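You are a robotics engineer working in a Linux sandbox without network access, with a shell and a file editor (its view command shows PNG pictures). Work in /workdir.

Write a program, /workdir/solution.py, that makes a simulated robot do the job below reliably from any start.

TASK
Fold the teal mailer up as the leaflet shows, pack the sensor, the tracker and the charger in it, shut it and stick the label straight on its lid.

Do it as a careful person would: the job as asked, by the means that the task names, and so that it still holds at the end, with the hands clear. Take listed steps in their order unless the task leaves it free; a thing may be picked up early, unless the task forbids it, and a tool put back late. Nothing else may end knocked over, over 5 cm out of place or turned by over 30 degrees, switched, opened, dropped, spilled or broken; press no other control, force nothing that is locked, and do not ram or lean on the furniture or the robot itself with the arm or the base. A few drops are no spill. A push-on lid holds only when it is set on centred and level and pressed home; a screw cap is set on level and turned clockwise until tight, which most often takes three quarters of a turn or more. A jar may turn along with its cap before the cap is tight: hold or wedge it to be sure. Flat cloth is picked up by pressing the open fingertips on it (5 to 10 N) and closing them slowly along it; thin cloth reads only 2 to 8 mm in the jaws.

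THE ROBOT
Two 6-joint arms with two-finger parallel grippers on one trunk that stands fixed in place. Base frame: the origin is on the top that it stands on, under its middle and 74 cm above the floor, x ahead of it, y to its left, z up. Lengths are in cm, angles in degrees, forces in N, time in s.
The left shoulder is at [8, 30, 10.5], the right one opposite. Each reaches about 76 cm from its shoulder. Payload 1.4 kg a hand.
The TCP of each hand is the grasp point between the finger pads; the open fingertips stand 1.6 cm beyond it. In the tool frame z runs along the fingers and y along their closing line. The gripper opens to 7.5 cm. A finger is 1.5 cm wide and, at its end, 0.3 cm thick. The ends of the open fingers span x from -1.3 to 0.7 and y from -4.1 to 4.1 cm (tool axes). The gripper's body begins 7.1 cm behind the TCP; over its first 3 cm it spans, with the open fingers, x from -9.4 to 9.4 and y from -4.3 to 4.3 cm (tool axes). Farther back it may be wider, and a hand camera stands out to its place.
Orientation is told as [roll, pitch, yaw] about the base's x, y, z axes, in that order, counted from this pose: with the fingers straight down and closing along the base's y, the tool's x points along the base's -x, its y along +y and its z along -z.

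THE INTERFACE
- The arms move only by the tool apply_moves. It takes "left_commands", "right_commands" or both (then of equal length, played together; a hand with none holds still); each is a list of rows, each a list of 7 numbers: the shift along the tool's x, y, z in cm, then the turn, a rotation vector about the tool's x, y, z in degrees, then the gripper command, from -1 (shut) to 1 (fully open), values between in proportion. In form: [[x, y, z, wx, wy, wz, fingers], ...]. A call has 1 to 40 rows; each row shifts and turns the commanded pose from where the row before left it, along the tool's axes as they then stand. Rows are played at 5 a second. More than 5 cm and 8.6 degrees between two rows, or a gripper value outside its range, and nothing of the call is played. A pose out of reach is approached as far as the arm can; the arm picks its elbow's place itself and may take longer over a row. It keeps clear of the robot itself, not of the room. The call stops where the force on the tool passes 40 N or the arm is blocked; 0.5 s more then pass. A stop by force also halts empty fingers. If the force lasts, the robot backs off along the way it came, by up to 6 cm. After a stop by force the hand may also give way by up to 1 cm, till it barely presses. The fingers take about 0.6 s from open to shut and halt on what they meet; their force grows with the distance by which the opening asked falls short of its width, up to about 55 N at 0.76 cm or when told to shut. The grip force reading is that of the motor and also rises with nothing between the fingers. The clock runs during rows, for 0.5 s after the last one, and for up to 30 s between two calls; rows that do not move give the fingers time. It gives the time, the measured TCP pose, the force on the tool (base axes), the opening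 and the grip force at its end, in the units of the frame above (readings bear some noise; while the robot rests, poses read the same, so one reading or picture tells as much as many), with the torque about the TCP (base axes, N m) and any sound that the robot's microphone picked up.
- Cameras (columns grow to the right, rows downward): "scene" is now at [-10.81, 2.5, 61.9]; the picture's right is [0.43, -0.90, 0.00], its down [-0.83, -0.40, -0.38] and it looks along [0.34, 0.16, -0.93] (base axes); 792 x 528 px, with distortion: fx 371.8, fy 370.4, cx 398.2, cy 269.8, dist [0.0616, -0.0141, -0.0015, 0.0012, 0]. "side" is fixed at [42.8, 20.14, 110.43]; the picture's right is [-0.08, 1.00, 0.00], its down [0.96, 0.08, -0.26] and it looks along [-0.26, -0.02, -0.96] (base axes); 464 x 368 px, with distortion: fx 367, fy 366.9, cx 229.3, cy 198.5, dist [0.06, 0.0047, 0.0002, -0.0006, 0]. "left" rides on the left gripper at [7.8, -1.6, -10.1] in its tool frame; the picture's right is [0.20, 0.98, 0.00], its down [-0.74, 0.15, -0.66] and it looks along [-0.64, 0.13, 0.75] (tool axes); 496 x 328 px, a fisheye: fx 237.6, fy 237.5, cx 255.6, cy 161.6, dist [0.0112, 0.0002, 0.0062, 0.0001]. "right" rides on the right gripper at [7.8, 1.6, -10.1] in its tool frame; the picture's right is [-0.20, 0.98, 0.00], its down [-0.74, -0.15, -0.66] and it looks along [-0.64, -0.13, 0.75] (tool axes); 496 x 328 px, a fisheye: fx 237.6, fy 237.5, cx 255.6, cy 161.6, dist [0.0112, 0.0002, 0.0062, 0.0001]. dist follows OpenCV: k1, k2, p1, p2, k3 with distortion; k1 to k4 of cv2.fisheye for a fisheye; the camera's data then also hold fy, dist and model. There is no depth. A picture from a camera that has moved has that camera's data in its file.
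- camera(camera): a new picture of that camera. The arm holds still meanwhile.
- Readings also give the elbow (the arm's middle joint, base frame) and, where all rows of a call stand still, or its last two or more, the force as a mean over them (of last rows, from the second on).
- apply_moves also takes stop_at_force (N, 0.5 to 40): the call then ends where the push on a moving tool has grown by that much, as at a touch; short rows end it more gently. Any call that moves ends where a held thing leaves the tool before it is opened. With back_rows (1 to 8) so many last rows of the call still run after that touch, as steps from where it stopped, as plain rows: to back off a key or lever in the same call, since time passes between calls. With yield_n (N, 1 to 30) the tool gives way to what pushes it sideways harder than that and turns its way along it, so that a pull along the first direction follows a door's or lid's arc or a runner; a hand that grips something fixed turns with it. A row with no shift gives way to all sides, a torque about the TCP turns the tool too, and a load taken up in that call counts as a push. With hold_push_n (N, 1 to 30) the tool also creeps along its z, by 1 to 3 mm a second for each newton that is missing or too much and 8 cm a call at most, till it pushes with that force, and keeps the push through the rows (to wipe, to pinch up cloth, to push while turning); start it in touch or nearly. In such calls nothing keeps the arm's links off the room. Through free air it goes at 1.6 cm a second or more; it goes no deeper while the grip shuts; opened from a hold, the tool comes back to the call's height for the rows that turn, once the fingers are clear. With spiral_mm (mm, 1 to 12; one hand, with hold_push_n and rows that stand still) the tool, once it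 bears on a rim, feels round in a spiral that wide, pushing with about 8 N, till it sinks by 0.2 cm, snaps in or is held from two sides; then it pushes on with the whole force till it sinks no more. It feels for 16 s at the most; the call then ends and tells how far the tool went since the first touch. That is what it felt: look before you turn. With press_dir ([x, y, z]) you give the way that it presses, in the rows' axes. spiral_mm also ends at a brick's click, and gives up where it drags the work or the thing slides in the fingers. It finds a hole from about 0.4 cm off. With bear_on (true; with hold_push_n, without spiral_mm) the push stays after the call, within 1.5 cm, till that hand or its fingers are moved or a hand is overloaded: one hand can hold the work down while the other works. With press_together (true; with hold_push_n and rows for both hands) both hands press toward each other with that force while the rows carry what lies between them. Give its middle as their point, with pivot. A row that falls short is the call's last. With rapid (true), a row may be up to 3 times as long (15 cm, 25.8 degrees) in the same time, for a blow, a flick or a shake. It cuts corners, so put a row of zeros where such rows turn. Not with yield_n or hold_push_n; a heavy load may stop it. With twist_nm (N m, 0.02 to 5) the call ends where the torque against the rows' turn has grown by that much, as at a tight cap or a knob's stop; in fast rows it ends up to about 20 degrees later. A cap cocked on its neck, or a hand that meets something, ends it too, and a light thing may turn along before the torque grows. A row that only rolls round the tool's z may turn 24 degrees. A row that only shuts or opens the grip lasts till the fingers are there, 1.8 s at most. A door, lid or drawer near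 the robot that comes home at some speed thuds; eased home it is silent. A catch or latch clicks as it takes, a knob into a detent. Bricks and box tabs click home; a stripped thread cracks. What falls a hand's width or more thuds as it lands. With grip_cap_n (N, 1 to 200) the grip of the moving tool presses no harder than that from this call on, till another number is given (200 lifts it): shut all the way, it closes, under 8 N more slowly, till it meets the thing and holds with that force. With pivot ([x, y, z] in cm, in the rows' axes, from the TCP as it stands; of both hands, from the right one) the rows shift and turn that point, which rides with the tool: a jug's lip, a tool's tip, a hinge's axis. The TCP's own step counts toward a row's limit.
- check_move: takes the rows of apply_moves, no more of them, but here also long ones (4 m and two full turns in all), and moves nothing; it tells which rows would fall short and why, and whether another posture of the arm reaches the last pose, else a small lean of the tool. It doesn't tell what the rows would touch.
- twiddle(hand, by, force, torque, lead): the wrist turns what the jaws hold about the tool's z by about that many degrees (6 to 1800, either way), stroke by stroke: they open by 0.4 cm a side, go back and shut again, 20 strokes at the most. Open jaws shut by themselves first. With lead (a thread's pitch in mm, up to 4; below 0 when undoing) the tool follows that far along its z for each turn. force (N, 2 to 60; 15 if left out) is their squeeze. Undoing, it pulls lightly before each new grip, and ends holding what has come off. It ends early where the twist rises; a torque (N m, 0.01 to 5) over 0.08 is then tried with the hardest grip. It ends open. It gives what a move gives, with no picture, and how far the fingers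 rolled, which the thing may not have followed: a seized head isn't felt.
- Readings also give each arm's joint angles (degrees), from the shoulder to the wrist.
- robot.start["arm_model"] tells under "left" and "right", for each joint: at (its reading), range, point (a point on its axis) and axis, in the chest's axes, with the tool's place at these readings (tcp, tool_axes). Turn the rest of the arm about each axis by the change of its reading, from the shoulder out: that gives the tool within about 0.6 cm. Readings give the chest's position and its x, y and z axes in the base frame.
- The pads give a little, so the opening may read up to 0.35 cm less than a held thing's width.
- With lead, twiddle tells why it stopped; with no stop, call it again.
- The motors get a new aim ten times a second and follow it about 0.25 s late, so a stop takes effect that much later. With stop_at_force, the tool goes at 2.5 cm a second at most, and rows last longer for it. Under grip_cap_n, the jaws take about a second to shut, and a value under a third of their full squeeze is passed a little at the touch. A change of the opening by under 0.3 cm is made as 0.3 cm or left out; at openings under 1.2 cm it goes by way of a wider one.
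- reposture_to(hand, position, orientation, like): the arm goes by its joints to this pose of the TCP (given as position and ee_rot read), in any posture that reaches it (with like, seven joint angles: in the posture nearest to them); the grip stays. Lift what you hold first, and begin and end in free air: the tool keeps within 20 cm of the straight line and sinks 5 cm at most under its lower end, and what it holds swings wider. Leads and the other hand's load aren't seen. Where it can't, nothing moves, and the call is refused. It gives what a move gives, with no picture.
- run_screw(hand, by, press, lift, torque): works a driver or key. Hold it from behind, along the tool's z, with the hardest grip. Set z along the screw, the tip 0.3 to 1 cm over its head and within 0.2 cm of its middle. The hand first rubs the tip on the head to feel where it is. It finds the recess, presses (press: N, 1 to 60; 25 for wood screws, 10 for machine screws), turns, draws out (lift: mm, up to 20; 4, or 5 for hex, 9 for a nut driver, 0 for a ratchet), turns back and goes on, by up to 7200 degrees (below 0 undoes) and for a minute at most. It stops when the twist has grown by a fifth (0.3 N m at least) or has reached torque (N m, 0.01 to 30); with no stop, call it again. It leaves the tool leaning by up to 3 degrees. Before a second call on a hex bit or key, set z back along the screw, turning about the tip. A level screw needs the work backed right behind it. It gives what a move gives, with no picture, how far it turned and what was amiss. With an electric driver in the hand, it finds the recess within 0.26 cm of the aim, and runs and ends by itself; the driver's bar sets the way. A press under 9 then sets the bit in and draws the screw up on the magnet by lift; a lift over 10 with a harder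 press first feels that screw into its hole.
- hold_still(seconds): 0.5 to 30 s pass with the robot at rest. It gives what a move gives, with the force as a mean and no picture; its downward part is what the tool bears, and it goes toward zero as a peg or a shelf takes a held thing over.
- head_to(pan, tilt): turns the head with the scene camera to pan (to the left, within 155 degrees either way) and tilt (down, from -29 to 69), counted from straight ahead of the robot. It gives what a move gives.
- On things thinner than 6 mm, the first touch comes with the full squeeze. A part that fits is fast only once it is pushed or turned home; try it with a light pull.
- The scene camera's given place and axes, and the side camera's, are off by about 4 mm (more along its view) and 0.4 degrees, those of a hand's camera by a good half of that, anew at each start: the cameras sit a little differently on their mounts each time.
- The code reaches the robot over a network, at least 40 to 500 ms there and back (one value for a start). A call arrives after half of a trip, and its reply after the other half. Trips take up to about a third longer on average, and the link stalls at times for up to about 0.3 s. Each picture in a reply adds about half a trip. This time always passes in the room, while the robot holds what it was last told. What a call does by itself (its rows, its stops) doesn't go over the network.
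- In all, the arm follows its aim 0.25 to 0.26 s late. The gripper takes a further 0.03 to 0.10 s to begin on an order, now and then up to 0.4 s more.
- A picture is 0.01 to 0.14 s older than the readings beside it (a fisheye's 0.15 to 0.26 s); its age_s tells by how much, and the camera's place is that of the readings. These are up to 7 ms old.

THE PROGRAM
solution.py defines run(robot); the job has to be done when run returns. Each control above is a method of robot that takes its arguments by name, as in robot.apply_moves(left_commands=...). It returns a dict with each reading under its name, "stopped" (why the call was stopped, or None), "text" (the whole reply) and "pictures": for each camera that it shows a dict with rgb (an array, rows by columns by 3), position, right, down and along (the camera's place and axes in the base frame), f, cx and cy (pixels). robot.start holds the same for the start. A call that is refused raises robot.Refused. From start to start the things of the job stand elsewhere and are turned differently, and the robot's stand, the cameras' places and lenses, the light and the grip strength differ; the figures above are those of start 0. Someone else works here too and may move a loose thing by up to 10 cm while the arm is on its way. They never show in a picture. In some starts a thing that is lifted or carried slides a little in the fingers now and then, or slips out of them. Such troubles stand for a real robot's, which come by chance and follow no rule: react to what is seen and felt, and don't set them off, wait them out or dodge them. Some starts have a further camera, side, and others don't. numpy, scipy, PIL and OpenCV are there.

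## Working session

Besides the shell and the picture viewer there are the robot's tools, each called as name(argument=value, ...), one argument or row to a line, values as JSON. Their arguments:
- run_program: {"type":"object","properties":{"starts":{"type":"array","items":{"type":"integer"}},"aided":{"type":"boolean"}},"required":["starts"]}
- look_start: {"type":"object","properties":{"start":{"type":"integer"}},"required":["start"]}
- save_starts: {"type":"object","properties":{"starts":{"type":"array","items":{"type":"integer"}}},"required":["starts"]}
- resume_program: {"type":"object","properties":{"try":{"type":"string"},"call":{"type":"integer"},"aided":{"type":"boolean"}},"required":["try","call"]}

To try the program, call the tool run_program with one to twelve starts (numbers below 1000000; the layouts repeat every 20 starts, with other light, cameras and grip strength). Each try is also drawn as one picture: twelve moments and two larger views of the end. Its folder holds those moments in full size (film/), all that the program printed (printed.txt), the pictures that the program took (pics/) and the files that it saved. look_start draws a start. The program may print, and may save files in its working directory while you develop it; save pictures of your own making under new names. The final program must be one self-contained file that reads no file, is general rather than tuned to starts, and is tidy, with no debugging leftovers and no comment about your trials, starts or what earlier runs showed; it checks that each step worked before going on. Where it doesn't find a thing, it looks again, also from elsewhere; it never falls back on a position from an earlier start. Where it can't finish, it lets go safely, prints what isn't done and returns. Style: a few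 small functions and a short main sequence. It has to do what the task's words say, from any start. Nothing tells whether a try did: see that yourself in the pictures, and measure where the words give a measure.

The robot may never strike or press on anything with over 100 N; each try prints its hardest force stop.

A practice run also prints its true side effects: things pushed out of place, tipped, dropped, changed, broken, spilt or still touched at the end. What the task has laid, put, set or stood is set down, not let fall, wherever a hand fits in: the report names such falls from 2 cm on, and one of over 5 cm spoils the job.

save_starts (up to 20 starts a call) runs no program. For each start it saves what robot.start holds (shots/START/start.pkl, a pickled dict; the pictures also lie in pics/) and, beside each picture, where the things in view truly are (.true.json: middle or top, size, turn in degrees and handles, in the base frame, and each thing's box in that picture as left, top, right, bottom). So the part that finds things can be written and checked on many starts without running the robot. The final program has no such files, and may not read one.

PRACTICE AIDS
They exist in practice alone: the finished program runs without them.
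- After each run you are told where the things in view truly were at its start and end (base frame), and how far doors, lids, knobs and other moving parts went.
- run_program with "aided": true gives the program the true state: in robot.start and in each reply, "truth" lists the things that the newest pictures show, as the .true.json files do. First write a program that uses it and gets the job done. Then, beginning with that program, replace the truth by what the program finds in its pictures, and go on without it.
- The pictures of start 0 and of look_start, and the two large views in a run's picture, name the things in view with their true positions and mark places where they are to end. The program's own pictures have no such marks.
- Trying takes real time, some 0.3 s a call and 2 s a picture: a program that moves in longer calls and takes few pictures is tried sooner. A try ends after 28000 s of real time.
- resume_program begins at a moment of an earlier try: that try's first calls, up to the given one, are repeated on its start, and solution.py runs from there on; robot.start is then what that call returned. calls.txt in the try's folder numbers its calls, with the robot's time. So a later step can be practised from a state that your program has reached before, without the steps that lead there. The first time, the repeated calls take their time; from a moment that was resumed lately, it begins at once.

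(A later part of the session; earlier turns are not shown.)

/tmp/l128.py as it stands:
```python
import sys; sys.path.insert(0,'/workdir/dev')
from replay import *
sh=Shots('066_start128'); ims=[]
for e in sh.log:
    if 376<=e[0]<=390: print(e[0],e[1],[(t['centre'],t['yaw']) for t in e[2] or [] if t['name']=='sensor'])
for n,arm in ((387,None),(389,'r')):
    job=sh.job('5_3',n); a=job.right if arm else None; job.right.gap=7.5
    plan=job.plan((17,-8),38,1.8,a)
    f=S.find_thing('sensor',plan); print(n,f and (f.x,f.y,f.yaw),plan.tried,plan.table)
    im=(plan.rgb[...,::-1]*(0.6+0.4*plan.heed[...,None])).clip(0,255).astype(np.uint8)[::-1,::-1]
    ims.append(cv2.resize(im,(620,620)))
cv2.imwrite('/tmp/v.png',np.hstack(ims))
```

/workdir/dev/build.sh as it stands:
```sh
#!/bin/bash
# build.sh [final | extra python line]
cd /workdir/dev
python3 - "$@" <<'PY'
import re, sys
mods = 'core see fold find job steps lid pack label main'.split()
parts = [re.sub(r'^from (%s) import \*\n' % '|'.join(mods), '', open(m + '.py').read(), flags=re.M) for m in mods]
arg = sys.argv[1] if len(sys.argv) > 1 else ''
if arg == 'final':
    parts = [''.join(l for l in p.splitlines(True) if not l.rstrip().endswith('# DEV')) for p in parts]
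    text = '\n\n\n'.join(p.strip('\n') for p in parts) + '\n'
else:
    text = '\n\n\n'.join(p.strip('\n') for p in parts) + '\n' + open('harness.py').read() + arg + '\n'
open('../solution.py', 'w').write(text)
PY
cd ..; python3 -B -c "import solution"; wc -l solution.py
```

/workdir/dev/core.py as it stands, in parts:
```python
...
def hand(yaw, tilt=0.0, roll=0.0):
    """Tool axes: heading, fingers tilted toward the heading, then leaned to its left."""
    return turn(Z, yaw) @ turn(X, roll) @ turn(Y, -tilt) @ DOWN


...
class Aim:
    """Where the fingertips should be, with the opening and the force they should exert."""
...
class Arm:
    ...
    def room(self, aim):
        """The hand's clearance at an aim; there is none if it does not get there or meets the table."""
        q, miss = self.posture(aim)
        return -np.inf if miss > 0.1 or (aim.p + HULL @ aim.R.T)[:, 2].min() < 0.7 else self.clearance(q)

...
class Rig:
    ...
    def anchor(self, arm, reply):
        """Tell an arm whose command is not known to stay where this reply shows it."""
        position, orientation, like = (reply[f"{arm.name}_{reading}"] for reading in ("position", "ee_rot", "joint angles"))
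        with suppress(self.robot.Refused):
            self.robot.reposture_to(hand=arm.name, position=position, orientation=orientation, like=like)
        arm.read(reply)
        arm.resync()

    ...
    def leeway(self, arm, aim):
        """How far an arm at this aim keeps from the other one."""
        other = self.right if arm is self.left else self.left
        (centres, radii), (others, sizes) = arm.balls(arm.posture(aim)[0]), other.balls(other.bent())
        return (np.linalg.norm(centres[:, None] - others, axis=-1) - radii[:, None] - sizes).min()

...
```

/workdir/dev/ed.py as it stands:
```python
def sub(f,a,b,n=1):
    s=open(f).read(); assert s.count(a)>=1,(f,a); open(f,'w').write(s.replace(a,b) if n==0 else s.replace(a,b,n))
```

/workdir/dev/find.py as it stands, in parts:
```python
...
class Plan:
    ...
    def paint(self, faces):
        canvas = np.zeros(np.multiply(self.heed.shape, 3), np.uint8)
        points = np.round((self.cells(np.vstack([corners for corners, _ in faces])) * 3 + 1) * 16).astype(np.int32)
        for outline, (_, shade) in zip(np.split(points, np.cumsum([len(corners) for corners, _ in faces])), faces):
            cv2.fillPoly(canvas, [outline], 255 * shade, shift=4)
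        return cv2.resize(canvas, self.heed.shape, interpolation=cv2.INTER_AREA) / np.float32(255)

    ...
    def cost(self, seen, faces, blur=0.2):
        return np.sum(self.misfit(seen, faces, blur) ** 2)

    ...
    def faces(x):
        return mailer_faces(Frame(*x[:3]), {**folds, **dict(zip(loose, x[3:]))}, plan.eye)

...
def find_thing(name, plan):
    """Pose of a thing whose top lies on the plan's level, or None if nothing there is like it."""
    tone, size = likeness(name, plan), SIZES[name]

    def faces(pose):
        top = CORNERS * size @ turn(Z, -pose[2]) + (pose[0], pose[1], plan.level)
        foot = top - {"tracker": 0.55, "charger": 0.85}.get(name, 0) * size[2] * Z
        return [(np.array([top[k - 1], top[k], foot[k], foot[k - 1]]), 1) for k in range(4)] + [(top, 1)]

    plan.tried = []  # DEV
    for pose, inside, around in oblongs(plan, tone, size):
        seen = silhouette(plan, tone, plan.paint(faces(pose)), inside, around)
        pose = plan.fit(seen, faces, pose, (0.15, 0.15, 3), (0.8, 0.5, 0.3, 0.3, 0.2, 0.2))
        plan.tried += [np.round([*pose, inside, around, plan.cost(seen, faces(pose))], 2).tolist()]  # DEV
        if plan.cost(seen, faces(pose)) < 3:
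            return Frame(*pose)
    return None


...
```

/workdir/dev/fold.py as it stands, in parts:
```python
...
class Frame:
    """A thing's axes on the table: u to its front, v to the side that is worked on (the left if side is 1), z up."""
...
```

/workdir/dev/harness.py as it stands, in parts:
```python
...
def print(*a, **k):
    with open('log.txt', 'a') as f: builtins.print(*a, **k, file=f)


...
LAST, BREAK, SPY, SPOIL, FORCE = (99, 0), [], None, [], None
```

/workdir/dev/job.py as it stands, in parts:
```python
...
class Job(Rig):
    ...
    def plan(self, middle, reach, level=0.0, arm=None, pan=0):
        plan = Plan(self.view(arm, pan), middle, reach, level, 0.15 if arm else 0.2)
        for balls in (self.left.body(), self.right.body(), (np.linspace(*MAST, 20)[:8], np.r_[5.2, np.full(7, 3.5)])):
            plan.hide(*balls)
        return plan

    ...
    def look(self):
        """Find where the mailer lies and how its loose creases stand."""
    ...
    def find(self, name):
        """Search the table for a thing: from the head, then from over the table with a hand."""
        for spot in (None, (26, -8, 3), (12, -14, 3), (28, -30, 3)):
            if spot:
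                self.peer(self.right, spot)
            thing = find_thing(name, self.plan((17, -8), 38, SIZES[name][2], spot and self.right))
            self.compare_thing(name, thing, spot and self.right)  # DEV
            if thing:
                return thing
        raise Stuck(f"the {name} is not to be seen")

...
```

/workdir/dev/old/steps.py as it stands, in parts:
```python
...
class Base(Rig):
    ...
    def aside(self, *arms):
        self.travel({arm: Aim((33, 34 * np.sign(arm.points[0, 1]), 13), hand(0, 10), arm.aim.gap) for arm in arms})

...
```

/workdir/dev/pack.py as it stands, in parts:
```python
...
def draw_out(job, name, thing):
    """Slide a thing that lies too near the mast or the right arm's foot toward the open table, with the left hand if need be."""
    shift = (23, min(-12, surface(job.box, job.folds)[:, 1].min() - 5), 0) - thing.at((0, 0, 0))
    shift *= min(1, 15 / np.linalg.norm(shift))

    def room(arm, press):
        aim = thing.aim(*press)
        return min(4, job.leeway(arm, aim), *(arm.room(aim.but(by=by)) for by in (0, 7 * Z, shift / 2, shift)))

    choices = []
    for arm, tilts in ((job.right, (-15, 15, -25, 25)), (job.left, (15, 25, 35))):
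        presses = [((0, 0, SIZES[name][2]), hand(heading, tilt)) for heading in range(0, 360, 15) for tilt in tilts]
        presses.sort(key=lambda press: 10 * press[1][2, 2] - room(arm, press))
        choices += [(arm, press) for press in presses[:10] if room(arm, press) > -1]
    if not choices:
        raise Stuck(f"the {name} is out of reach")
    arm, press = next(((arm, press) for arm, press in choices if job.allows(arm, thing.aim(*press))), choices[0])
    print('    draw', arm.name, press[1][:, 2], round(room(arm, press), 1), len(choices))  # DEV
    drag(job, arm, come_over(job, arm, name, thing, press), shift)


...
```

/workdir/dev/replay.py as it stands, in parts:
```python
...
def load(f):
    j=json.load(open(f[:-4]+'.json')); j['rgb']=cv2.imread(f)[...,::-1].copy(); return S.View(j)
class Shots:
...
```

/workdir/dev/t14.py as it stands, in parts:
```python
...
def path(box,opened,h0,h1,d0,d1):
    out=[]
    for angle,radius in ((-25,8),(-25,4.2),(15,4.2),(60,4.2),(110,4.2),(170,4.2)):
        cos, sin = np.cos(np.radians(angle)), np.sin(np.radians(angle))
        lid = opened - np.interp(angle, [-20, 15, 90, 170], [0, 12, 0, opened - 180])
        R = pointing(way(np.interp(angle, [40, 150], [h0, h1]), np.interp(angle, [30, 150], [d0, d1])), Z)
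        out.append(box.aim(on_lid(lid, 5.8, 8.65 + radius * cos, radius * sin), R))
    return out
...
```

```bash
cd /workdir/dev; cat > /tmp/e.py <<'E'
from ed import sub
sub('find.py','''        plan.tried += [np.round([*pose, inside, around, plan.cost(seen, faces(pose))], 2).tolist()]  # DEV
''','''        plan.tried += [np.round([*pose, inside, around, np.average(plan.heed, weights=plan.paint(faces(pose)) + 1e-9), plan.cost(seen, faces(pose))], 2).tolist()]  # DEV
''')
E
PYTHONPATH=. python3 /tmp/e.py; ./build.sh; python3 /tmp/l128.py | tail -2; python3 bench_things2.py share | tail -30; python3 - <<'E'
import pickle,numpy as np
cases,R=pickle.load(open('/tmp/bt_share.pkl','rb'))
L=[]
for c,(f,tried) in zip(cases,R):
    t=c[4]
    if f and t and np.hypot(f[0]-t[0][0],f[1]-t[0][1])<2: L.append((tried[-1][-2],tried[-1][3],tried[-1][4],c[:4],t[0]))
L.sort(key=lambda l:l[0])
for l in L[:15]: print(l)
for name in ('sensor','tracker','charger'):
    a=np.array([l[1:3] for l in L if l[3][2]==name]); print(name,len(a),np.percentile(a,[0,1,5,50,95,100],axis=0).round(2).T)
E
```

```text
1858 solution.py
387 None [[29.23, -32.09, 123.74, 0.72, 0.45, 1.0, 17.04], [28.56, -36.47, 5.54, 0.78, 0.55, 1.0, 6.07]] [177. 186. 182.]
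389 (np.float64(-6.648358482439081), np.float64(6.156428750905253), np.float64(18.535907599669127)) [[25.65, -20.18, 121.54, 0.96, 0.31, 1.0, 15.53], [3.45, 6.57, 21.39, 0.63, 0.33, 0.72, 7.79], [-4.05, 6.54, 158.8, 0.58, 0.29, 0.67, 5.6], [-6.65, 6.16, 18.54, 0.59, 0.29, 0.55, 1.35]] [185. 189. 183.]
miss ('049_start24', 64, 'charger', 'right') [2.5, -18.0] []
miss ('049_start24', 69, 'charger', 'right') [2.5, -18.0] [3.54]
miss ('050_start27', 67, 'charger', 'right') [-5.8, -18.5] [5.83]
miss ('050_start27', 74, 'charger', 'right') [-5.8, -18.5] [8.37]
miss ('053_start64', 85, 'charger', 'right') [-4.7, -11.1] [9.7, 15.73]
miss ('053_start64', 124, 'charger', 'right') [-4.7, -11.1] [9.42, 15.64]
miss ('053_start64', 161, 'charger', 'right') [-4.7, -11.1] [8.95, 15.02]
miss ('053_start64', 200, 'charger', 'right') [-4.7, -11.1] [8.92, 15.15]
miss ('053_start64', 239, 'charger', 'right') [-4.7, -11.1] [8.67, 15.74]
miss ('053_start64', 278, 'charger', 'right') [-4.7, -11.1] [8.96, 15.62]
miss ('058_start104', 59, 'charger', 'right') [4.4, -9.0] [6.13, 15.35, 9.62]
('charger', 'right', False) 14 rms [0.82 0.29 2.18 1.32] max [1.2  0.68 5.33 2.4 ]
('charger', 'right', True) 75 rms [0.33 0.34 6.24 0.74] max [ 1.42  1.26 49.26  2.9 ]
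('charger', 'scene', False) 13 rms [0.28 0.27 1.2  0.34] max [0.56 0.43 2.64 0.55]
('charger', 'scene', True) 81 rms [0.14 0.29 0.81 0.41] max [0.46 0.9  2.52 1.55]
('sensor', 'right', False) 13 rms [0.29 0.35 0.93 0.73] max [0.68 0.94 1.67 1.15]
('sensor', 'scene', False) 12 rms [0.27 0.15 0.76 0.15] max [0.66 0.26 1.65 0.22]
('tracker', 'right', False) 9 rms [0.36 0.35 0.5  0.5 ] max [0.67 0.73 0.79 0.97]
('tracker', 'scene', False) 11 rms [0.21 0.24 0.92 0.38] max [0.37 0.39 1.77 0.82]
317 lowest wrong costs [3.57, 3.98, 4.04, 4.11, 4.21, 4.63, 4.85, 4.87, 5.02, 5.19]
(0.9, -0.34, -0.75, ('049_start24', 67, 'charger', 'scene'), [2.5, -18.0, 0.9])
(0.91, -0.45, -0.88, ('049_start24', 62, 'charger', 'scene'), [2.5, -18.0, 0.9])
(0.92, -0.34, -0.79, ('049_start24', 66, 'charger', 'right'), [2.5, -18.0, 0.9])
(0.98, 1.31, 0.94, ('046_start0', 40, 'sensor', 'scene'), [20.4, -32.2, 0.9])
(0.98, 1.36, 0.83, ('046_start15', 403, 'sensor', 'scene'), [21.3, -33.2, 0.9])
(0.98, -0.53, -0.77, ('058_start104', 55, 'charger', 'right'), [4.4, -9.0, 0.9])
(0.99, 1.14, 0.79, ('057_start99', 36, 'sensor', 'scene'), [20.8, -32.8, 0.9])
(1.0, 0.89, 0.0, ('046_start0', 42, 'tracker', 'scene'), [16.4, -14.7, 0.9])
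(1.0, -0.3, -0.86, ('046_start0', 66, 'charger', 'scene'), [8.1, -13.4, 0.9])
(1.0, -0.32, -0.9, ('046_start0', 70, 'charger', 'right'), [8.1, -13.4, 0.9])
(1.0, 1.34, 0.91, ('046_start0', 480, 'sensor', 'right'), [20.4, -32.2, 0.9])
(1.0, -0.31, -0.81, ('046_start0', 497, 'charger', 'scene'), [29.7, -28.0, 0.9])
(1.0, 0.74, -0.06, ('046_start0', 535, 'tracker', 'scene'), [25.2, -5.8, 1.2])
(1.0, 1.29, 0.95, ('046_start10', 23, 'sensor', 'right'), [23.2, -17.6, 0.9])
(1.0, -0.34, -0.83, ('046_start10', 56, 'charger', 'scene'), [3.5, -11.0, 0.9])
sensor 31 [[0.83 0.84 0.87 1.33 1.42 1.44]
 [0.16 0.17 0.21 0.88 0.98 0.99]]
tracker 34 [[ 0.62  0.65  0.7   0.88  1.17  1.26]
 [-0.2  -0.2  -0.17  0.    0.22  0.24]]
charger 183 [[-0.53 -0.51 -0.4  -0.32 -0.27 -0.24]
 [-1.1  -0.99 -0.94 -0.84 -0.75 -0.72]]
```

```bash
cd /workdir/dev; cat > /tmp/e.py <<'E'
from ed import sub
sub('find.py','''        plan.tried += [np.round([*pose, inside, around, np.average(plan.heed, weights=plan.paint(faces(pose)) + 1e-9), plan.cost(seen, faces(pose))], 2).tolist()]  # DEV
        if plan.cost(seen, faces(pose)) < 3:
''','''        shape = plan.paint(faces(pose))
        plan.tried += [np.round([*pose, inside, around, np.average(plan.heed, weights=shape + 1e-9), plan.cost(seen, faces(pose))], 2).tolist()]  # DEV
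        if plan.cost(seen, faces(pose)) < 3 and np.sum(shape * plan.heed) > 0.75 * np.sum(shape):
''')
sub('pack.py','(job.left, (15, 25, 35))','(job.left, (15, 25, 35, 45))')
E
PYTHONPATH=. python3 /tmp/e.py; cat harness.py | sed -n 1,206p; cat main.py; sed -n '/def body/,/^$/p' core.py
```

```text
import os, pickle, time, builtins, traceback
np.set_printoptions(precision=2, suppress=True, linewidth=220)
TRUE = {}
def print(*a, **k):
    with open('log.txt', 'a') as f: builtins.print(*a, **k, file=f)


USUAL = ('text', 'clock', 'chest position', 'chest axes', 'head pan, tilt', 'pictures', 'truth')


class Counting:
    """Dev only: counts the calls, and keeps the truth and readings beside each picture."""
    def __init__(s, robot, n=0): s.robot, s.n, s.start, s.Refused, s.log, s.last, s.shot = robot, n, robot.start, robot.Refused, [], robot.start, {}
    def __getattr__(s, name):
        def call(**k):
            s.n += 1
            if name == 'apply_moves' and BREAK and s.n >= BREAK[0] and len(next(iter(k.values()))) > 12:
                BREAK.pop(0); s.robot.apply_moves(**{a: b[:len(b) // 2] for a, b in k.items()}); raise s.Refused('fake')
            r = getattr(s.robot, name)(**k)
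            if 'truth' in r: TRUE.update({t['name']: t for t in r['truth']})
            if name == 'camera':
                if 'click' in r['text']: print('     ! camera heard', s.n, r['text'][:200])
                s.shot = {t['name']: t for t in r.get('truth', [])}
                s.log.append((s.n, k['camera'], r.get('truth'), s.last.get('left_joint angles'), s.last.get('right_joint angles')))
            elif name != 'check_move':
                s.last = r
                odd = [f'{k[:26]}: {str(v)[:90]}' for k, v in r.items() if k not in USUAL and not k.startswith(('left_', 'right_')) and 'allow' not in k and not k.startswith(('stopped in', 'stops so far')) and v]
                if odd: print('     !', s.n, r['clock'], *odd)
            return r
        return call


def show(job, *arms, tag=''):
    for a in arms:
        p, R = a.pose()
        print('   ', job.robot.n, job.robot.last['clock'], tag, a.name[0], 'aim', a.aim.p.round(1), 'err', (p - a.aim.p).round(1), np.degrees(turn_of(R @ a.aim.R.T)).round(), 'F', a.force.round(), 'w', a.gap)


def local(job, box, *arms):
    for a in arms:
        at = lambda p: box.local(p).round(1)
        p, R = a.pose()
        print('   ', job.robot.n, job.robot.last['clock'], a.name[0], 'aim', at(a.aim.p), 'is', at(p), 'rot', round(np.degrees(np.linalg.norm(turn_of(R @ a.aim.R.T)))), 'F', (box.axes.T @ a.force).round(), 'w', a.gap)


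NAMES = {'outer': 'outer wall', 'top': 'wall top', 'inner': 'inner wall', 'wing': 'lid wing', 'front': 'front wall', 'back': 'back wall', 'tuck': 'tuck flap'}
def true_name(k): return 'teal mailer ' + (NAMES.get(k, k) if isinstance(k, str) else ('right ' if k[1] > 0 else 'left ') + NAMES.get(k[0], k[0]))
def true_folds(T): return {k: T[true_name(k)]['now'] for k in PANELS if true_name(k) in T}
def short(k): return k[:5] if isinstance(k, str) else k[0].replace('front ear', 'fe').replace('back ear', 'be') + '+-'[k[1] < 0]
def true_box(): t = TRUE['teal mailer']; return np.array([*t['centre'][:2], wrapped(t['yaw'] - 90)])


def truth(job, tag=''):
    if not TRUE: return
    job.robot.camera(camera='side' if job.has_side else 'scene')
    t = job.robot.shot.get('teal mailer')
    print('    T', job.robot.n, tag, t and f"box {true_box().round(1)} z {t['centre'][2]} tilt {t['tilt']}",
          *[f'{short(k)} {v:.0f}' for k, v in true_folds(job.robot.shot).items() if abs(v) > 1.5 and (k not in job.captive or abs(v - 90) > 6)])


def compare(job, found, plan, loose):
    out = ['  L' if loose else '  l', job.robot.n, job.robot.last['clock'], getattr(plan, 'dbg', [None])[0]]
    if found:
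        x = np.array([found[0].x, found[0].y, found[0].yaw]); out.append(x.round(1))
    if 'teal mailer' in TRUE:
        T, now, t = true_folds(TRUE), true_folds(job.robot.shot), true_box()
        out += ['err', np.r_[x[:2] - t[:2], wrapped(x[2] - t[2])].round(1)] if found else ['NOT FOUND', t]
        if TRUE['teal mailer']['tilt'] > 2: out.append(f"tilt {TRUE['teal mailer']['tilt']}")
        if found and loose:
            out += [f"{short(k)} {found[1][k]:.0f}/{T.get(k, np.nan):.0f}{'' if k in now else '?'}" for k in loose]
            out += [f"({short(k)} {job.folds.get(k, 0):.0f}/{v:.0f})" for k, v in now.items() if k not in loose and abs(v - job.folds.get(k, 0)) > 6]
    elif found: out += [f"{short(k)} {found[1][k]:.0f}" for k in loose]
    print(*out)
    if hasattr(plan, 'dbg'):
        cv2.imwrite(f'fit_{job.robot.n:04}.jpg', np.hstack([plan.rgb[..., ::-1], np.dstack([plan.heed * 60, plan.dbg[1] * 255, plan.dbg[2] * 255])]).clip(0, 255).astype(np.uint8))


def compare_thing(job, name, thing, arm):
    out = ['  F', job.robot.n, name, arm.name if arm else 'scene', thing and np.array([thing.x, thing.y, thing.yaw]).round(1)]
    if name in TRUE:
        t = TRUE[name]; yaw = t['yaw'] - 90 * (name == 'label')
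        out += ['err', np.r_[thing.x - t['centre'][0], thing.y - t['centre'][1], wrapped(thing.yaw - yaw, 180)].round(1)] if thing else ['true', t['centre'], yaw]
        out += [f"z {t['centre'][2]} tilt {t.get('tilt')}", '' if name in job.robot.shot else 'STALE']
    print(*out)


def compare_held(job, plan, shown):
    out = ['  H', job.robot.n, plan.dbg[0].round(1), round(float(plan.dbg[1]), 1)]
    if 'label' in TRUE:
        t = TRUE['label']; out += ['true', (shown.axes.T @ (np.array(t['centre']) - job.left.pose()[0])).round(1), round(wrapped(t['yaw'] - 90 - shown.yaw, 180)), t.get('tilt')]
    print(*out)
    cv2.imwrite(f'fit_{job.robot.n:04}.jpg', np.hstack([plan.rgb[..., ::-1], np.dstack([plan.heed * 60, plan.dbg[2] * 255, plan.dbg[3] * 255])]).clip(0, 255).astype(np.uint8))


Job.compare, Job.compare_thing, Job.compare_held = compare, compare_thing, compare_held
Job.depth = Job.k = Job.skip = Job.step = 0


def mark(start):
    return (start['clock'], tuple(start['left_joint angles']), tuple(start['right_joint angles']))


class Enough(Exception): pass


TRACE, REAL = [], [time.time()]
plain_note = Rig.note
def note(job, reply):
    import sys
    f, who = sys._getframe(1), []
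    while f and len(who) < 6: who.append(f.f_code.co_name); f = f.f_back
    before = {a.name: dict(aim=freeze(a.aim), goal=a.goal, way=a.way, trim=a.trim, cmd=getattr(a, 'cmd', None), zero=a.zero) for a in job.arms}
    cut = plain_note(job, reply)
    for a in job.arms: before[a.name].update(q=a.q, bent=a.bent(), pose=a.pose(), force=a.force, gap=a.gap)
    TRACE.append((job.robot.n, reply['clock'], who, cut, job.box and (job.box.x, job.box.y, job.box.yaw), before))
    if time.time() - REAL[0] > 60: print('  SLOW', job.robot.n, who[2], round(time.time() - REAL[0]))
    REAL[0] = time.time()
    if SPY and SPY[0] <= job.robot.n <= SPY[1]: truth(job, ' '.join(who[1:4]))
    return cut
Rig.note = note


def checkpoint(job, step, k, tag):
    job.wait(0.5)
    name = f'ck_{step}_{k}'
    pickle.dump((step, k, job.robot.n, freeze({'TRUE': TRUE, **{a: b for a, b in job.__dict__.items() if a not in ('robot', 'arms')}})), open(name + '.pkl', 'wb'))
    open(name + '.mark', 'w').write(repr(mark(job.robot.last)))
    print(f'== {step}.{k} {tag} call {job.robot.n} t {job.robot.last["clock"]} cpu {time.process_time():.0f}')
    pickle.dump(job.robot.log, open('log.pkl', 'wb')); pickle.dump(TRACE, open('trace.pkl', 'wb'))
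    if (step, k) >= LAST: raise Enough


plain_insist = Job.insist
def insist(job, act, done, failure, tries=3):
    top = job.depth == 0 and 'put in place' not in failure
    if top:
        job.k += 1
        if job.k <= job.skip: return
    job.depth += 1
    count = [0]
    def counted():
        count[0] += 1
        if count[0] > 1: print('  AGAIN', count[0], failure)
        act()
    try: plain_insist(job, counted, done, failure, tries)
    finally: job.depth -= 1
    if top: checkpoint(job, job.step, job.k, failure[:30])
Job.insist = insist


def run(robot):
    state = None
    if robot.start['clock'] > 0:
        import glob
        for path in sorted(glob.glob('/workdir/runs/*/ck_*.mark'), reverse=True):
            if open(path).read() == repr(mark(robot.start)):
                state = pickle.load(open(path[:-5] + '.pkl', 'rb')); print('resumed', path); break
    if state is None and FORCE: state = pickle.load(open(f'/workdir/runs/{FORCE}.pkl', 'rb'))
    if state is None:
        robot = Counting(robot); job = Job(robot); done = skip = 0
        job.has_side = 'side' in robot.start['pictures']
    else:
        done, skip, n, fields = state
        robot = Counting(robot, n); job = Job.__new__(Job); job.__dict__.update(thaw(fields)); job.robot = robot
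        job.arms = job.left, job.right; TRUE.update(job.__dict__.pop('TRUE', {}))
        if FORCE:
            for arm in job.arms: job.anchor(arm, robot.start)
    try:
        for k, (step, _) in list(enumerate(STEPS))[done:]:
            job.step, job.k, job.depth, job.skip = k, 0, 0, skip if k == done else 0
            step(job)
            if job.k == 0 or k == len(STEPS) - 1: checkpoint(job, k + 1, 0, step.__name__)
        print('ALL DONE')
    except Enough:
        pass
    except (Stuck, robot.Refused) as why:
        print('STUCK', repr(why), job.robot.n)
        with suppress(Stuck, robot.Refused):
            job.let_go()
            job.aside()
    except Exception:
        print('CRASH', traceback.format_exc())
    finally:
        pickle.dump(robot.log, open('log.pkl', 'wb'))
        pickle.dump(TRACE, open('trace.pkl', 'wb'))


def freeze(x):
    if isinstance(x, dict): return {k: freeze(v) for k, v in x.items()}
    if isinstance(x, (list, tuple)): return type(x)(freeze(v) for v in x)
    if type(x).__name__ in globals() and hasattr(x, '__dict__'): return {'__class__': type(x).__name__, **freeze(x.__dict__)}
    return x


def thaw(x):
    if isinstance(x, dict):
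        x = {k: thaw(v) for k, v in x.items()}
        if '__class__' in x:
            c = globals()[x.pop('__class__')]; o = c.__new__(c); o.__dict__.update(x); return o
        return x
    if isinstance(x, (list, tuple)): return type(x)(thaw(v) for v in x)
    return x


LAST, BREAK, SPY, SPOIL, FORCE = (99, 0), [], None, [], None
from label import *

STEPS = [(survey, "finding the mailer"), (clear_table, "making room"), (raise_walls, "raising the front and back walls"),
         (fold_ears, "turning the ears in"), (roll_sides, "locking the side walls"), (fold_flaps, "creasing the lid's flaps"),
         (pack, "packing the sensor, the tracker and the charger"), (shut, "shutting the lid"), (stick_label, "sticking the label on")]


def run(robot):
    job = Job(robot)
    for done, (step, _) in enumerate(STEPS):
        try:
            step(job)
        except (Stuck, robot.Refused) as why:
            print(f"Stopped: {why}. Not done: {'; '.join(what for _, what in STEPS[done:])}.")
            with suppress(Stuck, robot.Refused):
                job.let_go()
                job.aside()
            return
    print("The mailer is folded, packed, shut and labelled.")
    def body(self):
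        """Balls that cover the whole arm as it stands, with its foot and plate."""
        centres, radii = self.balls(self.bent(), self.gap)
        return np.vstack([centres, self.points[0] * (1, 1, 0) + [-7 * self.side * Y, Z, 9 * self.side * Y]]), np.r_[radii, 3, 4.5, 6]
```

```bash
cd /workdir/dev; cat > /tmp/e.py <<'E'
from ed import sub
sub('harness.py','''            for arm in job.arms: job.anchor(arm, robot.start)
''','''            for arm in job.arms: job.anchor(arm, robot.start)
            if RELOOK: job.aside(); job.look()
''')
sub('harness.py',"LAST, BREAK, SPY, SPOIL, FORCE = (99, 0), [], None, [], None","LAST, BREAK, SPY, SPOIL, FORCE, RELOOK = (99, 0), [], None, [], None, False")
E
PYTHONPATH=. python3 /tmp/e.py; ./build.sh 'LAST=(6,1); FORCE="066_start128/ck_5_3"; RELOOK=True'; sed -n 380,388p ../runs/066_start128/calls.txt | cut -c1-150; grep -n -A22 'def place_box' steps.py
```

```text
1860 solution.py
380 816.3 s camera
381 818.1 s apply_moves
382 820.8 s apply_moves
383 822.3 s apply_moves
384 824.7 s apply_moves
385 830.5 s apply_moves
386 830.5 s camera
387 830.9 s camera
388 838.5 s apply_moves
88:def place_box(job, setback, y, yaw, slack=1.0):
89-    """Bring the mailer to this pose, its middle setback from the table's edge; a flat lid is swung wide of the arm's foot."""
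90-    goal = Frame(job.edge - setback, y, yaw)
91-
92-    def move_on():
93-        by = wrapped(yaw - job.box.yaw)
94-        wide = 0 if "lid" in job.folds else 4 * min(1, abs(by) / 100)
95-        carry(job, [Frame(job.box.x + t * (goal.x - job.box.x) + wide * np.sin(np.pi * t), job.box.y + t * (y - job.box.y), job.box.yaw + t * by)
96-                    for t in np.linspace(0, 1, int(abs(by) / 18) + 2)[1:]])
97-
98-    def there():
99-        return abs(job.box.x - goal.x) < slack and not job.box.differs(goal, 2 * slack, 5 * slack)
100-
101-    if not there():
102-        job.insist(move_on, there, "the mailer could not be put in place", tries=5)
103-
104-
105-def overbend(job, arm, box, hinge, aims, angle):
106-    """Push a wall through these aims, ever harder, until it leans in by the angle, and hold it there while the card gives."""
107-    drift = np.zeros(3)
108-    trace = []  # DEV
109-    for aim in aims:
110-        drift = job.guide(arm, [aim], drift=drift)
```

resume_program(
  try="066_start128",
  call=385,
  aided=true,
)

```text
start 128: the program ran to its end; ended at 1002 s after 52 calls; force stops 0; side effects: none; picture: runs/067_start128/film.png
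truly, at the start (base frame, cm): teal mailer middle [24.9, 21.1, 0.2], turned 95.0 degrees; sensor middle [23.3, -8.0, 0.9], turned 101.0 degrees; teal mailer inside top [24.5, 21.0, 0.3], turned 95.0 degrees; tracker middle [14.2, -15.3, 0.9], turned 48.0 degrees; charger middle [13.4, -0.5, 0.9], turned 131.0 degrees; label middle [3.2, 50.4, 7.5], turned 85.0 degrees; teal mailer right front ear middle [32.5, 33.8, 0.2], turned to -0.0 degrees (shut 90.0, open 0.0); teal mailer front wall middle [33.7, 21.8, 0.2], turned to -0.0 degrees (shut 90.0, open 0.0); teal mailer right outer wall middle [23.8, 34.0, 0.2], turned to -0.0 degrees (shut 90.0, open 0.0); teal mailer right wall top middle [23.5, 37.5, 0.2], turned to 0.0 degrees (shut 90.0, open 0.0); teal mailer left front ear middle [34.6, 9.9, 0.2], turned to -0.0 degrees (shut 90.0, open 0.0); teal mailer right inner wall middle [23.2, 40.9, 0.2], turned to 0.0 degrees (shut 90.0, open 0.0); teal mailer right back ear middle [15.3, 32.3, 0.2], turned to 0.0 degrees (shut 90.0, open 0.0); teal mailer left outer wall middle [26.1, 8.1, 0.2], turned to -0.0 degrees (shut 90.0, open 0.0); teal mailer back wall middle [16.1, 20.3, 0.2], turned to -0.0 degrees (shut 90.0, open 0.0); teal mailer left wall top middle [26.4, 4.7, 0.2], turned to 0.0 degrees (shut 90.0, open 0.0)
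truly, at the end (base frame, cm): teal mailer middle [26.1, -5.9, 0.2], turned 34.0 degrees; sensor middle [16.8, -31.9, 0.9], turned -89.0 degrees; teal mailer inside top [25.8, -5.5, 0.3], turned 34.0 degrees; tracker middle [30.2, -35.1, 0.9], turned -1.0 degrees; charger middle [29.4, -28.1, 0.9], turned -1.0 degrees; label middle [3.2, 50.4, 7.5], turned 85.0 degrees; teal mailer front wall middle [29.3, -10.5, 3.3], turned to 90.3 degrees (shut 90.0, open 0.0); teal mailer left front ear middle [20.0, -13.8, 3.2], turned to 89.5 degrees (shut 90.0, open 0.0); teal mailer left wall top middle [18.2, -11.3, 6.5], turned to 86.3 degrees (shut 90.0, open 0.0); teal mailer right lid wing middle [29.1, 5.1, 12.2], turned to 90.5 degrees (shut 90.0, open 0.0); teal mailer left inner wall middle [18.5, -11.0, 3.4], turned to 93.0 degrees (shut 90.0, open 0.0); teal mailer left outer wall middle [17.9, -11.4, 3.3], turned to 89.6 degrees (shut 90.0, open 0.0); teal mailer left back ear middle [16.4, -8.7, 3.2], turned to 89.5 degrees (shut 90.0, open 0.0); teal mailer right front ear middle [35.7, -3.1, 3.2], turned to 89.5 degrees (shut 90.0, open 0.0); teal mailer tuck flap middle [19.9, 3.2, 17.3], turned to 73.2 degrees (shut 90.0, open 0.0); teal mailer right back ear middle [32.1, 2.1, 3.2], turned to 89.5 degrees (shut 90.0, open 0.0)
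truly, parts that move: teal mailer right front ear turns from 90 (shut) to 0 (open) degrees: -0 at the start, -59.2 to 156.3 on the way, 89.5 at the end; teal mailer front wall turns from 90 (shut) to 0 (open) degrees: -0 at the start, -0 to 155.2 on the way, 90.3 at the end; teal mailer right outer wall turns from 90 (shut) to 0 (open) degrees: -0 at the start, -0.8 to 90.5 on the way, 89.6 at the end; teal mailer right wall top turns from 90 (shut) to 0 (open) degrees: 0 at the start, 0 to 98.3 on the way, 86 at the end; teal mailer left front ear turns from 90 (shut) to 0 (open) degrees: -0 at the start, -59.2 to 157.5 on the way, 89.5 at the end; teal mailer right inner wall turns from 90 (shut) to 0 (open) degrees: 0 at the start, 0 to 109.3 on the way, 93.3 at the end; teal mailer right back ear turns from 90 (shut) to 0 (open) degrees: 0 at the start, -74.8 to 157.6 on the way, 89.5 at the end; teal mailer left outer wall turns from 90 (shut) to 0 (open) degrees: -0 at the start, -0.1 to 90.5 on the way, 89.6 at the end
```

```bash
cd /workdir; cat runs/067_start128/log.txt | cut -c1-200
```

```text
  L 364 832.1 [64.6, 84.8, 0.8] [ 26.1  -5.9 -55.2] err [-0.   0.   0.8] lid -38/-38? tuck 73/73
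  SLOW 365 travel 1414
  F 367 label scene [ 3.4 50.5 -5.4] err [ 0.2  0.1 -0.4] z 7.5 tilt 0 
  F 369 sensor scene None true [16.8, -31.9, 0.9] -89.0 z 0.9 tilt 0 
  F 371 sensor right None true [16.8, -31.9, 0.9] -89.0 z 0.9 tilt 0 
  F 373 sensor right None true [16.8, -31.9, 0.9] -89.0 z 0.9 tilt 0 
  F 375 sensor right None true [16.8, -31.9, 0.9] -89.0 z 0.9 tilt 0 
Starting this step again: the sensor is not to be seen.
  L 377 872.8 [1.1] [ 26.   -5.9 -55.4] err [-0.1  0.   0.6] lid -38/-39? tuck 72/73
  AGAIN 2 the sensor is not in the mailer
  F 378 sensor scene None true [16.8, -31.9, 0.9] -89.0 z 0.9 tilt 0 
  F 380 sensor right None true [16.8, -31.9, 0.9] -89.0 z 0.9 tilt 0 
  F 382 sensor right None true [16.8, -31.9, 0.9] -89.0 z 0.9 tilt 0 
  F 384 sensor right None true [16.8, -31.9, 0.9] -89.0 z 0.9 tilt 0 
Starting this step again: the sensor is not to be seen.
  L 386 904.3 [1.1] [ 26.   -5.9 -55.3] err [-0.1  0.   0.7] lid -38/-39? tuck 73/73
  AGAIN 3 the sensor is not in the mailer
  F 387 sensor scene None true [16.8, -31.9, 0.9] -89.0 z 0.9 tilt 0 
  F 389 sensor right None true [16.8, -31.9, 0.9] -89.0 z 0.9 tilt 0 
  F 391 sensor right None true [16.8, -31.9, 0.9] -89.0 z 0.9 tilt 0 
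  F 393 sensor right None true [16.8, -31.9, 0.9] -89.0 z 0.9 tilt 0 
Starting this step again: the sensor is not to be seen.
  L 395 936.7 [1.0] [ 26.   -5.9 -55.1] err [-0.1  0.   0.9] lid -38/-39? tuck 73/73
  AGAIN 4 the sensor is not in the mailer
  F 396 sensor scene None true [16.8, -31.9, 0.9] -89.0 z 0.9 tilt 0 
  F 398 sensor right None true [16.8, -31.9, 0.9] -89.0 z 0.9 tilt 0 
  F 400 sensor right None true [16.8, -31.9, 0.9] -89.0 z 0.9 tilt 0 
  F 402 sensor right None true [16.8, -31.9, 0.9] -89.0 z 0.9 tilt 0 
Starting this step again: the sensor is not to be seen.
  L 404 970.0 [1.0] [ 26.1  -5.8 -55.2] err [-0.   0.1  0.8] lid -38/-39? tuck 73/73
  AGAIN 5 the sensor is not in the mailer
  F 405 sensor scene None true [16.8, -31.9, 0.9] -89.0 z 0.9 tilt 0 
  F 407 sensor right None true [16.8, -31.9, 0.9] -89.0 z 0.9 tilt 0 
  F 409 sensor right None true [16.8, -31.9, 0.9] -89.0 z 0.9 tilt 0 
  F 411 sensor right None true [16.8, -31.9, 0.9] -89.0 z 0.9 tilt 0 
Starting this step again: the sensor is not to be seen.
  L 413 1001.7 [1.0] [ 26.   -5.9 -55.2] err [-0.1  0.   0.8] lid -38/-39? tuck 73/73
STUCK Stuck('the sensor is not in the mailer') 413
```

```bash
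cd /workdir/dev; cat replay.py; cat > /tmp/l128b.py <<'E'
import sys; sys.path.insert(0,'/workdir/dev')
from replay import *
sh=Shots('067_start128'); ims=[]
import shutil
shutil.copy('/workdir/runs/066_start128/ck_5_3.pkl','/workdir/runs/067_start128/ck_5_3.pkl')
print([e[:2] for e in sh.log][:12])
import os; print(sorted(os.listdir('/workdir/runs/067_start128/pics'))[:20])
for n in (373,375):
    job=sh.job('5_3',n); a=job.right; job.right.gap=7.5
    plan=job.plan((17,-8),38,1.8,a)
    f=S.find_thing('sensor',plan); print(n,f and (f.x,f.y,f.yaw),plan.tried,plan.table)
    im=(plan.rgb[...,::-1]*(0.6+0.4*plan.heed[...,None])).clip(0,255).astype(np.uint8)[::-1,::-1]
    ims.append(cv2.resize(im,(620,620)))
cv2.imwrite('/tmp/v.png',np.hstack(ims))
E
python3 /tmp/l128b.py
```

```text
"""offline helper: job from a checkpoint, with the pictures of that run"""
import sys,pickle,glob,json,importlib.util,os
import numpy as np, cv2
os.chdir('/tmp')
spec=importlib.util.spec_from_file_location('sol','/workdir/solution.py'); S=importlib.util.module_from_spec(spec); spec.loader.exec_module(S)
def load(f):
    j=json.load(open(f[:-4]+'.json')); j['rgb']=cv2.imread(f)[...,::-1].copy(); return S.View(j)
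class Shots:
    def __init__(s,run):
        s.dir=f'/workdir/runs/{run}'; s.log=pickle.load(open(s.dir+'/log.pkl','rb'))
        s.files=[f for f in sorted(glob.glob(s.dir+'/pics/*.png')) if not f.split('/')[-1].startswith('000')]
    def job(s,ck,n):
        job=S.Job.__new__(S.Job); job.__dict__.update(S.thaw(pickle.load(open(f'{s.dir}/ck_{ck}.pkl','rb'))[3])); job.arms=job.left,job.right
        k=[e[0] for e in s.log].index(n); e=s.log[k]
        job.left.q,job.right.q=(np.radians(q)[S.JOINTS] for q in e[3:5])
        job.picture=lambda *a, **kw: load(s.files[k]); job.T={t['name']:t for t in e[2] or []}
        return job
[(364, 'scene'), (367, 'scene'), (369, 'scene'), (371, 'right'), (373, 'right'), (375, 'right'), (377, 'scene'), (378, 'scene'), (380, 'right'), (382, 'right'), (384, 'right'), (386, 'scene')]
['441_scene.json', '441_scene.png', '444_scene.json', '444_scene.png', '446_scene.json', '446_scene.png', '448_right.json', '448_right.png', '450_right.json', '450_right.png', '452_right.json', '452_right.png', '454_scene.json', '454_scene.png', '455_scene.json', '455_scene.png', '457_right.json', '457_right.png', '459_right.json', '459_right.png']
373 None [[8.97, 3.4, 159.51, 0.8, 0.49, 0.98, 13.54], [23.52, -20.63, 121.81, 0.99, 0.59, 1.0, 15.96], [21.03, -26.95, 32.48, 0.97, 0.62, 1.0, 13.3]] [172. 176. 171.]
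375 None [[-2.27, 10.13, 147.08, 0.86, 0.54, 0.91, 9.94], [-4.2, 12.52, 98.97, 0.9, 0.63, 0.92, 6.07], [23.98, -30.74, 113.16, 1.02, 0.74, 1.0, 17.61], [29.11, -36.27, 7.17, 0.95, 0.64, 1.0, 8.73]] [164. 168. 163.]
```

View /tmp/v.png

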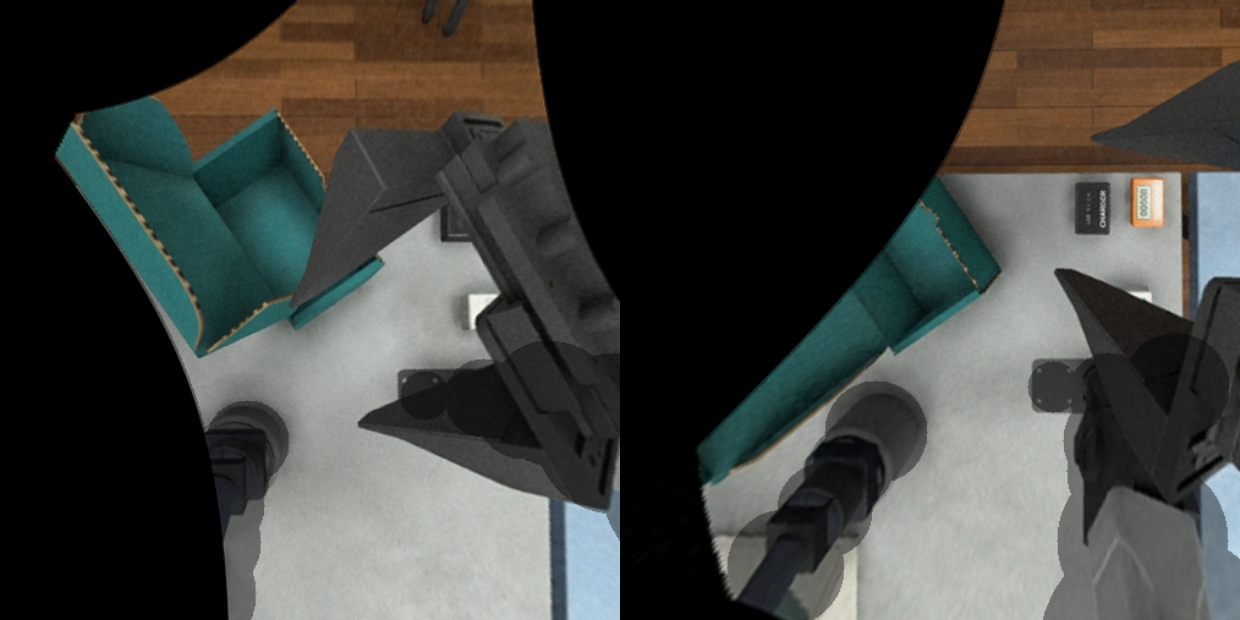

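```bash
cd /workdir/dev; cat > /tmp/e.py <<'E'
from ed import sub
sub('job.py','(None, (26, -8, 3), (12, -14, 3), (28, -30, 3))','(None, (26, -8, 3), (12, -14, 3), (18, -31, 3), (28, -30, 3))')
E
PYTHONPATH=. python3 /tmp/e.py; ./build.sh 'LAST=(6,1); FORCE="066_start128/ck_5_3"; RELOOK=True'; cat > /tmp/pk.py <<'E'
import sys; sys.path.insert(0,'/workdir/dev')
from replay import *
from replay import S
sh=Shots('067_start128'); job=sh.job('5_3',369); arm=job.right
job.box=S.Frame(26,-5.9,-55)
for spot in ((18,-31,3),(18,-28,3),(20,-32,3),(28,-30,3),(12,-14,3)):
    aims=[S.Aim(spot + R @ (11, -2.3 * arm.side, -10), R, S.OPEN) for heading in range(-180, 180, 15) for R in [S.hand(heading, -30)]]
    a=max(aims,key=arm.room); print(spot,a.p.round(1),aims.index(a)*15-180,round(arm.room(a),1),round(job.leeway(arm,a),1))
E
python3 /tmp/pk.py
```

```text
1860 solution.py
(18, -31, 3) [ 22.5 -33.3  17.2] -180 -inf 34.9
(18, -28, 3) [ 22.5 -30.3  17.2] -180 -inf 34.6
(20, -32, 3) [ 25.1 -31.7  17.2] -150 4.0 41.9
(28, -30, 3) [ 31.4 -26.2  17.2] -105 11.6 36.9
(12, -14, 3) [11.7 -8.9 17.2] -60 6.3 27.3
```

```bash
cd /workdir/dev; sed -n '/def room/,/^$/p;/def reaches/,/^$/p;/def travel/,/^$/p;/def leeway/,/^$/p;/def allows/,/^$/p' core.py; cat > /tmp/pk.py <<'E'
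import sys; sys.path.insert(0,'/workdir/dev')
from replay import *
from replay import S
sh=Shots('067_start128'); job=sh.job('5_3',369); arm=job.right
job.box=S.Frame(26,-5.9,-55)
for spot in [(x,y,3) for x in (19,20,21,22,23) for y in (-26,-30,-34)]:
    aims=[S.Aim(spot + R @ (11, -2.3 * arm.side, -10), R, S.OPEN) for heading in range(-180, 180, 15) for R in [S.hand(heading, -30)]]
    a=max(aims,key=arm.room); print(spot,a.p.round(1),aims.index(a)*15-180,round(arm.room(a),1),[(k*15-180,round(arm.room(b),1)) for k,b in enumerate(aims) if arm.room(b)>0])
E
python3 /tmp/pk.py
```

```text
    def room(self, aim):
        """The hand's clearance at an aim; there is none if it does not get there or meets the table."""
        q, miss = self.posture(aim)
        return -np.inf if miss > 0.1 or (aim.p + HULL @ aim.R.T)[:, 2].min() < 0.7 else self.clearance(q)

    def reaches(self, aims, room=0.7):
        return all(self.room(aim) > room for aim in aims)

    def travel(self, aims, tolerance=0.5):
        """Swing the arms by their joints to these aims."""
        others = [centres + radii[:, None] * way for centres, radii in (arm.body() for arm in self.arms if arm not in aims) for way in (X, Y, Z, -X, -Y, -Z)]
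        swings = {arm: arm.swing(aim, np.vstack([self.obstacles(), *others])) for arm, aim in aims.items()}
        for arm in aims:
            arm.trim = np.zeros(6)
        self.move({arm: [Aim(p + arm.base, R, aims[arm].gap) for p, R, _ in map(arm.forward, qs)] for arm, qs in swings.items()}, 20, 1)
        self.settle(list(aims), tolerance, 2)

    def leeway(self, arm, aim):
        """How far an arm at this aim keeps from the other one."""
        other = self.right if arm is self.left else self.left
        (centres, radii), (others, sizes) = arm.balls(arm.posture(aim)[0]), other.balls(other.bent())
        return (np.linalg.norm(centres[:, None] - others, axis=-1) - radii[:, None] - sizes).min()

    def allows(self, arm, aim):
        """Whether the robot's own guard lets the hand come down to an aim and stray a little about it."""
        strays = [aim.but(by=by) for by in (7 * Z, -0.5 * Z, X, Y, -X, -Y)]
        qs = [*np.linspace(arm.goal, arm.posture(strays[0])[0], 7)[1:-1], *(arm.posture(stray)[0] for stray in strays)]
        poses = [arm.sent] + [arm.forward(q - arm.zero - arm.sag(q))[:2] for q in qs]
        rows = [row_between(a, b, aim.gap) for a, b in zip(poses, poses[1:])]
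        short = re.search(r"short: row ([\d, ]+)", self.robot.check_move(**{f"{arm.name}_commands": rows})["text"])
        return not short or int(short[1].split(",")[-1]) <= 5

(19, -26, 3) [ 23.8 -24.4  17.2] -135 3.4 [(-135, np.float64(3.4))]
(19, -30, 3) [ 23.5 -32.3  17.2] -180 -inf []
(19, -34, 3) [ 24.  -35.1  17.2] -165 3.5 [(-165, np.float64(3.5))]
(20, -26, 3) [ 24.3 -23.2  17.2] -120 4.4 [(-120, np.float64(4.4))]
(20, -30, 3) [ 25.1 -29.7  17.2] -150 3.7 [(-150, np.float64(3.7))]
(20, -34, 3) [ 25.1 -33.7  17.2] -150 4.6 [(-150, np.float64(4.6))]
(21, -26, 3) [ 25.3 -23.2  17.2] -120 5.1 [(-120, np.float64(5.1))]
(21, -30, 3) [ 25.8 -28.4  17.2] -135 4.8 [(-135, np.float64(4.8))]
(21, -34, 3) [ 26.1 -33.7  17.2] -150 5.2 [(-150, np.float64(5.2))]
(22, -26, 3) [ 26.3 -23.2  17.2] -120 5.8 [(-120, np.float64(5.8))]
(22, -30, 3) [ 26.8 -28.4  17.2] -135 5.5 [(-135, np.float64(5.5)), (135, np.float64(3.2))]
(22, -34, 3) [ 26.8 -32.4  17.2] -135 6.7 [(-150, np.float64(5.9)), (-135, np.float64(6.7)), (120, np.float64(3.5))]
(23, -26, 3) [ 26.4 -22.2  17.2] -105 7.4 [(-120, np.float64(6.6)), (-105, np.float64(7.4))]
(23, -30, 3) [ 27.3 -27.2  17.2] -120 7.1 [(-135, np.float64(6.2)), (-120, np.float64(7.1)), (135, np.float64(3.8))]
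(23, -34, 3) [ 27.8 -32.4  17.2] -135 7.3 [(-150, np.float64(6.5)), (-135, np.float64(7.3)), (120, np.float64(4.1))]
```

```bash
cd /workdir/dev; cat > /tmp/e.py <<'E'
from ed import sub
sub('job.py','(18, -31, 3)','(21, -32, 3)')
E
PYTHONPATH=. python3 /tmp/e.py; ./build.sh 'LAST=(6,1); FORCE="066_start128/ck_5_3"; RELOOK=True'
```

```text
1860 solution.py
```

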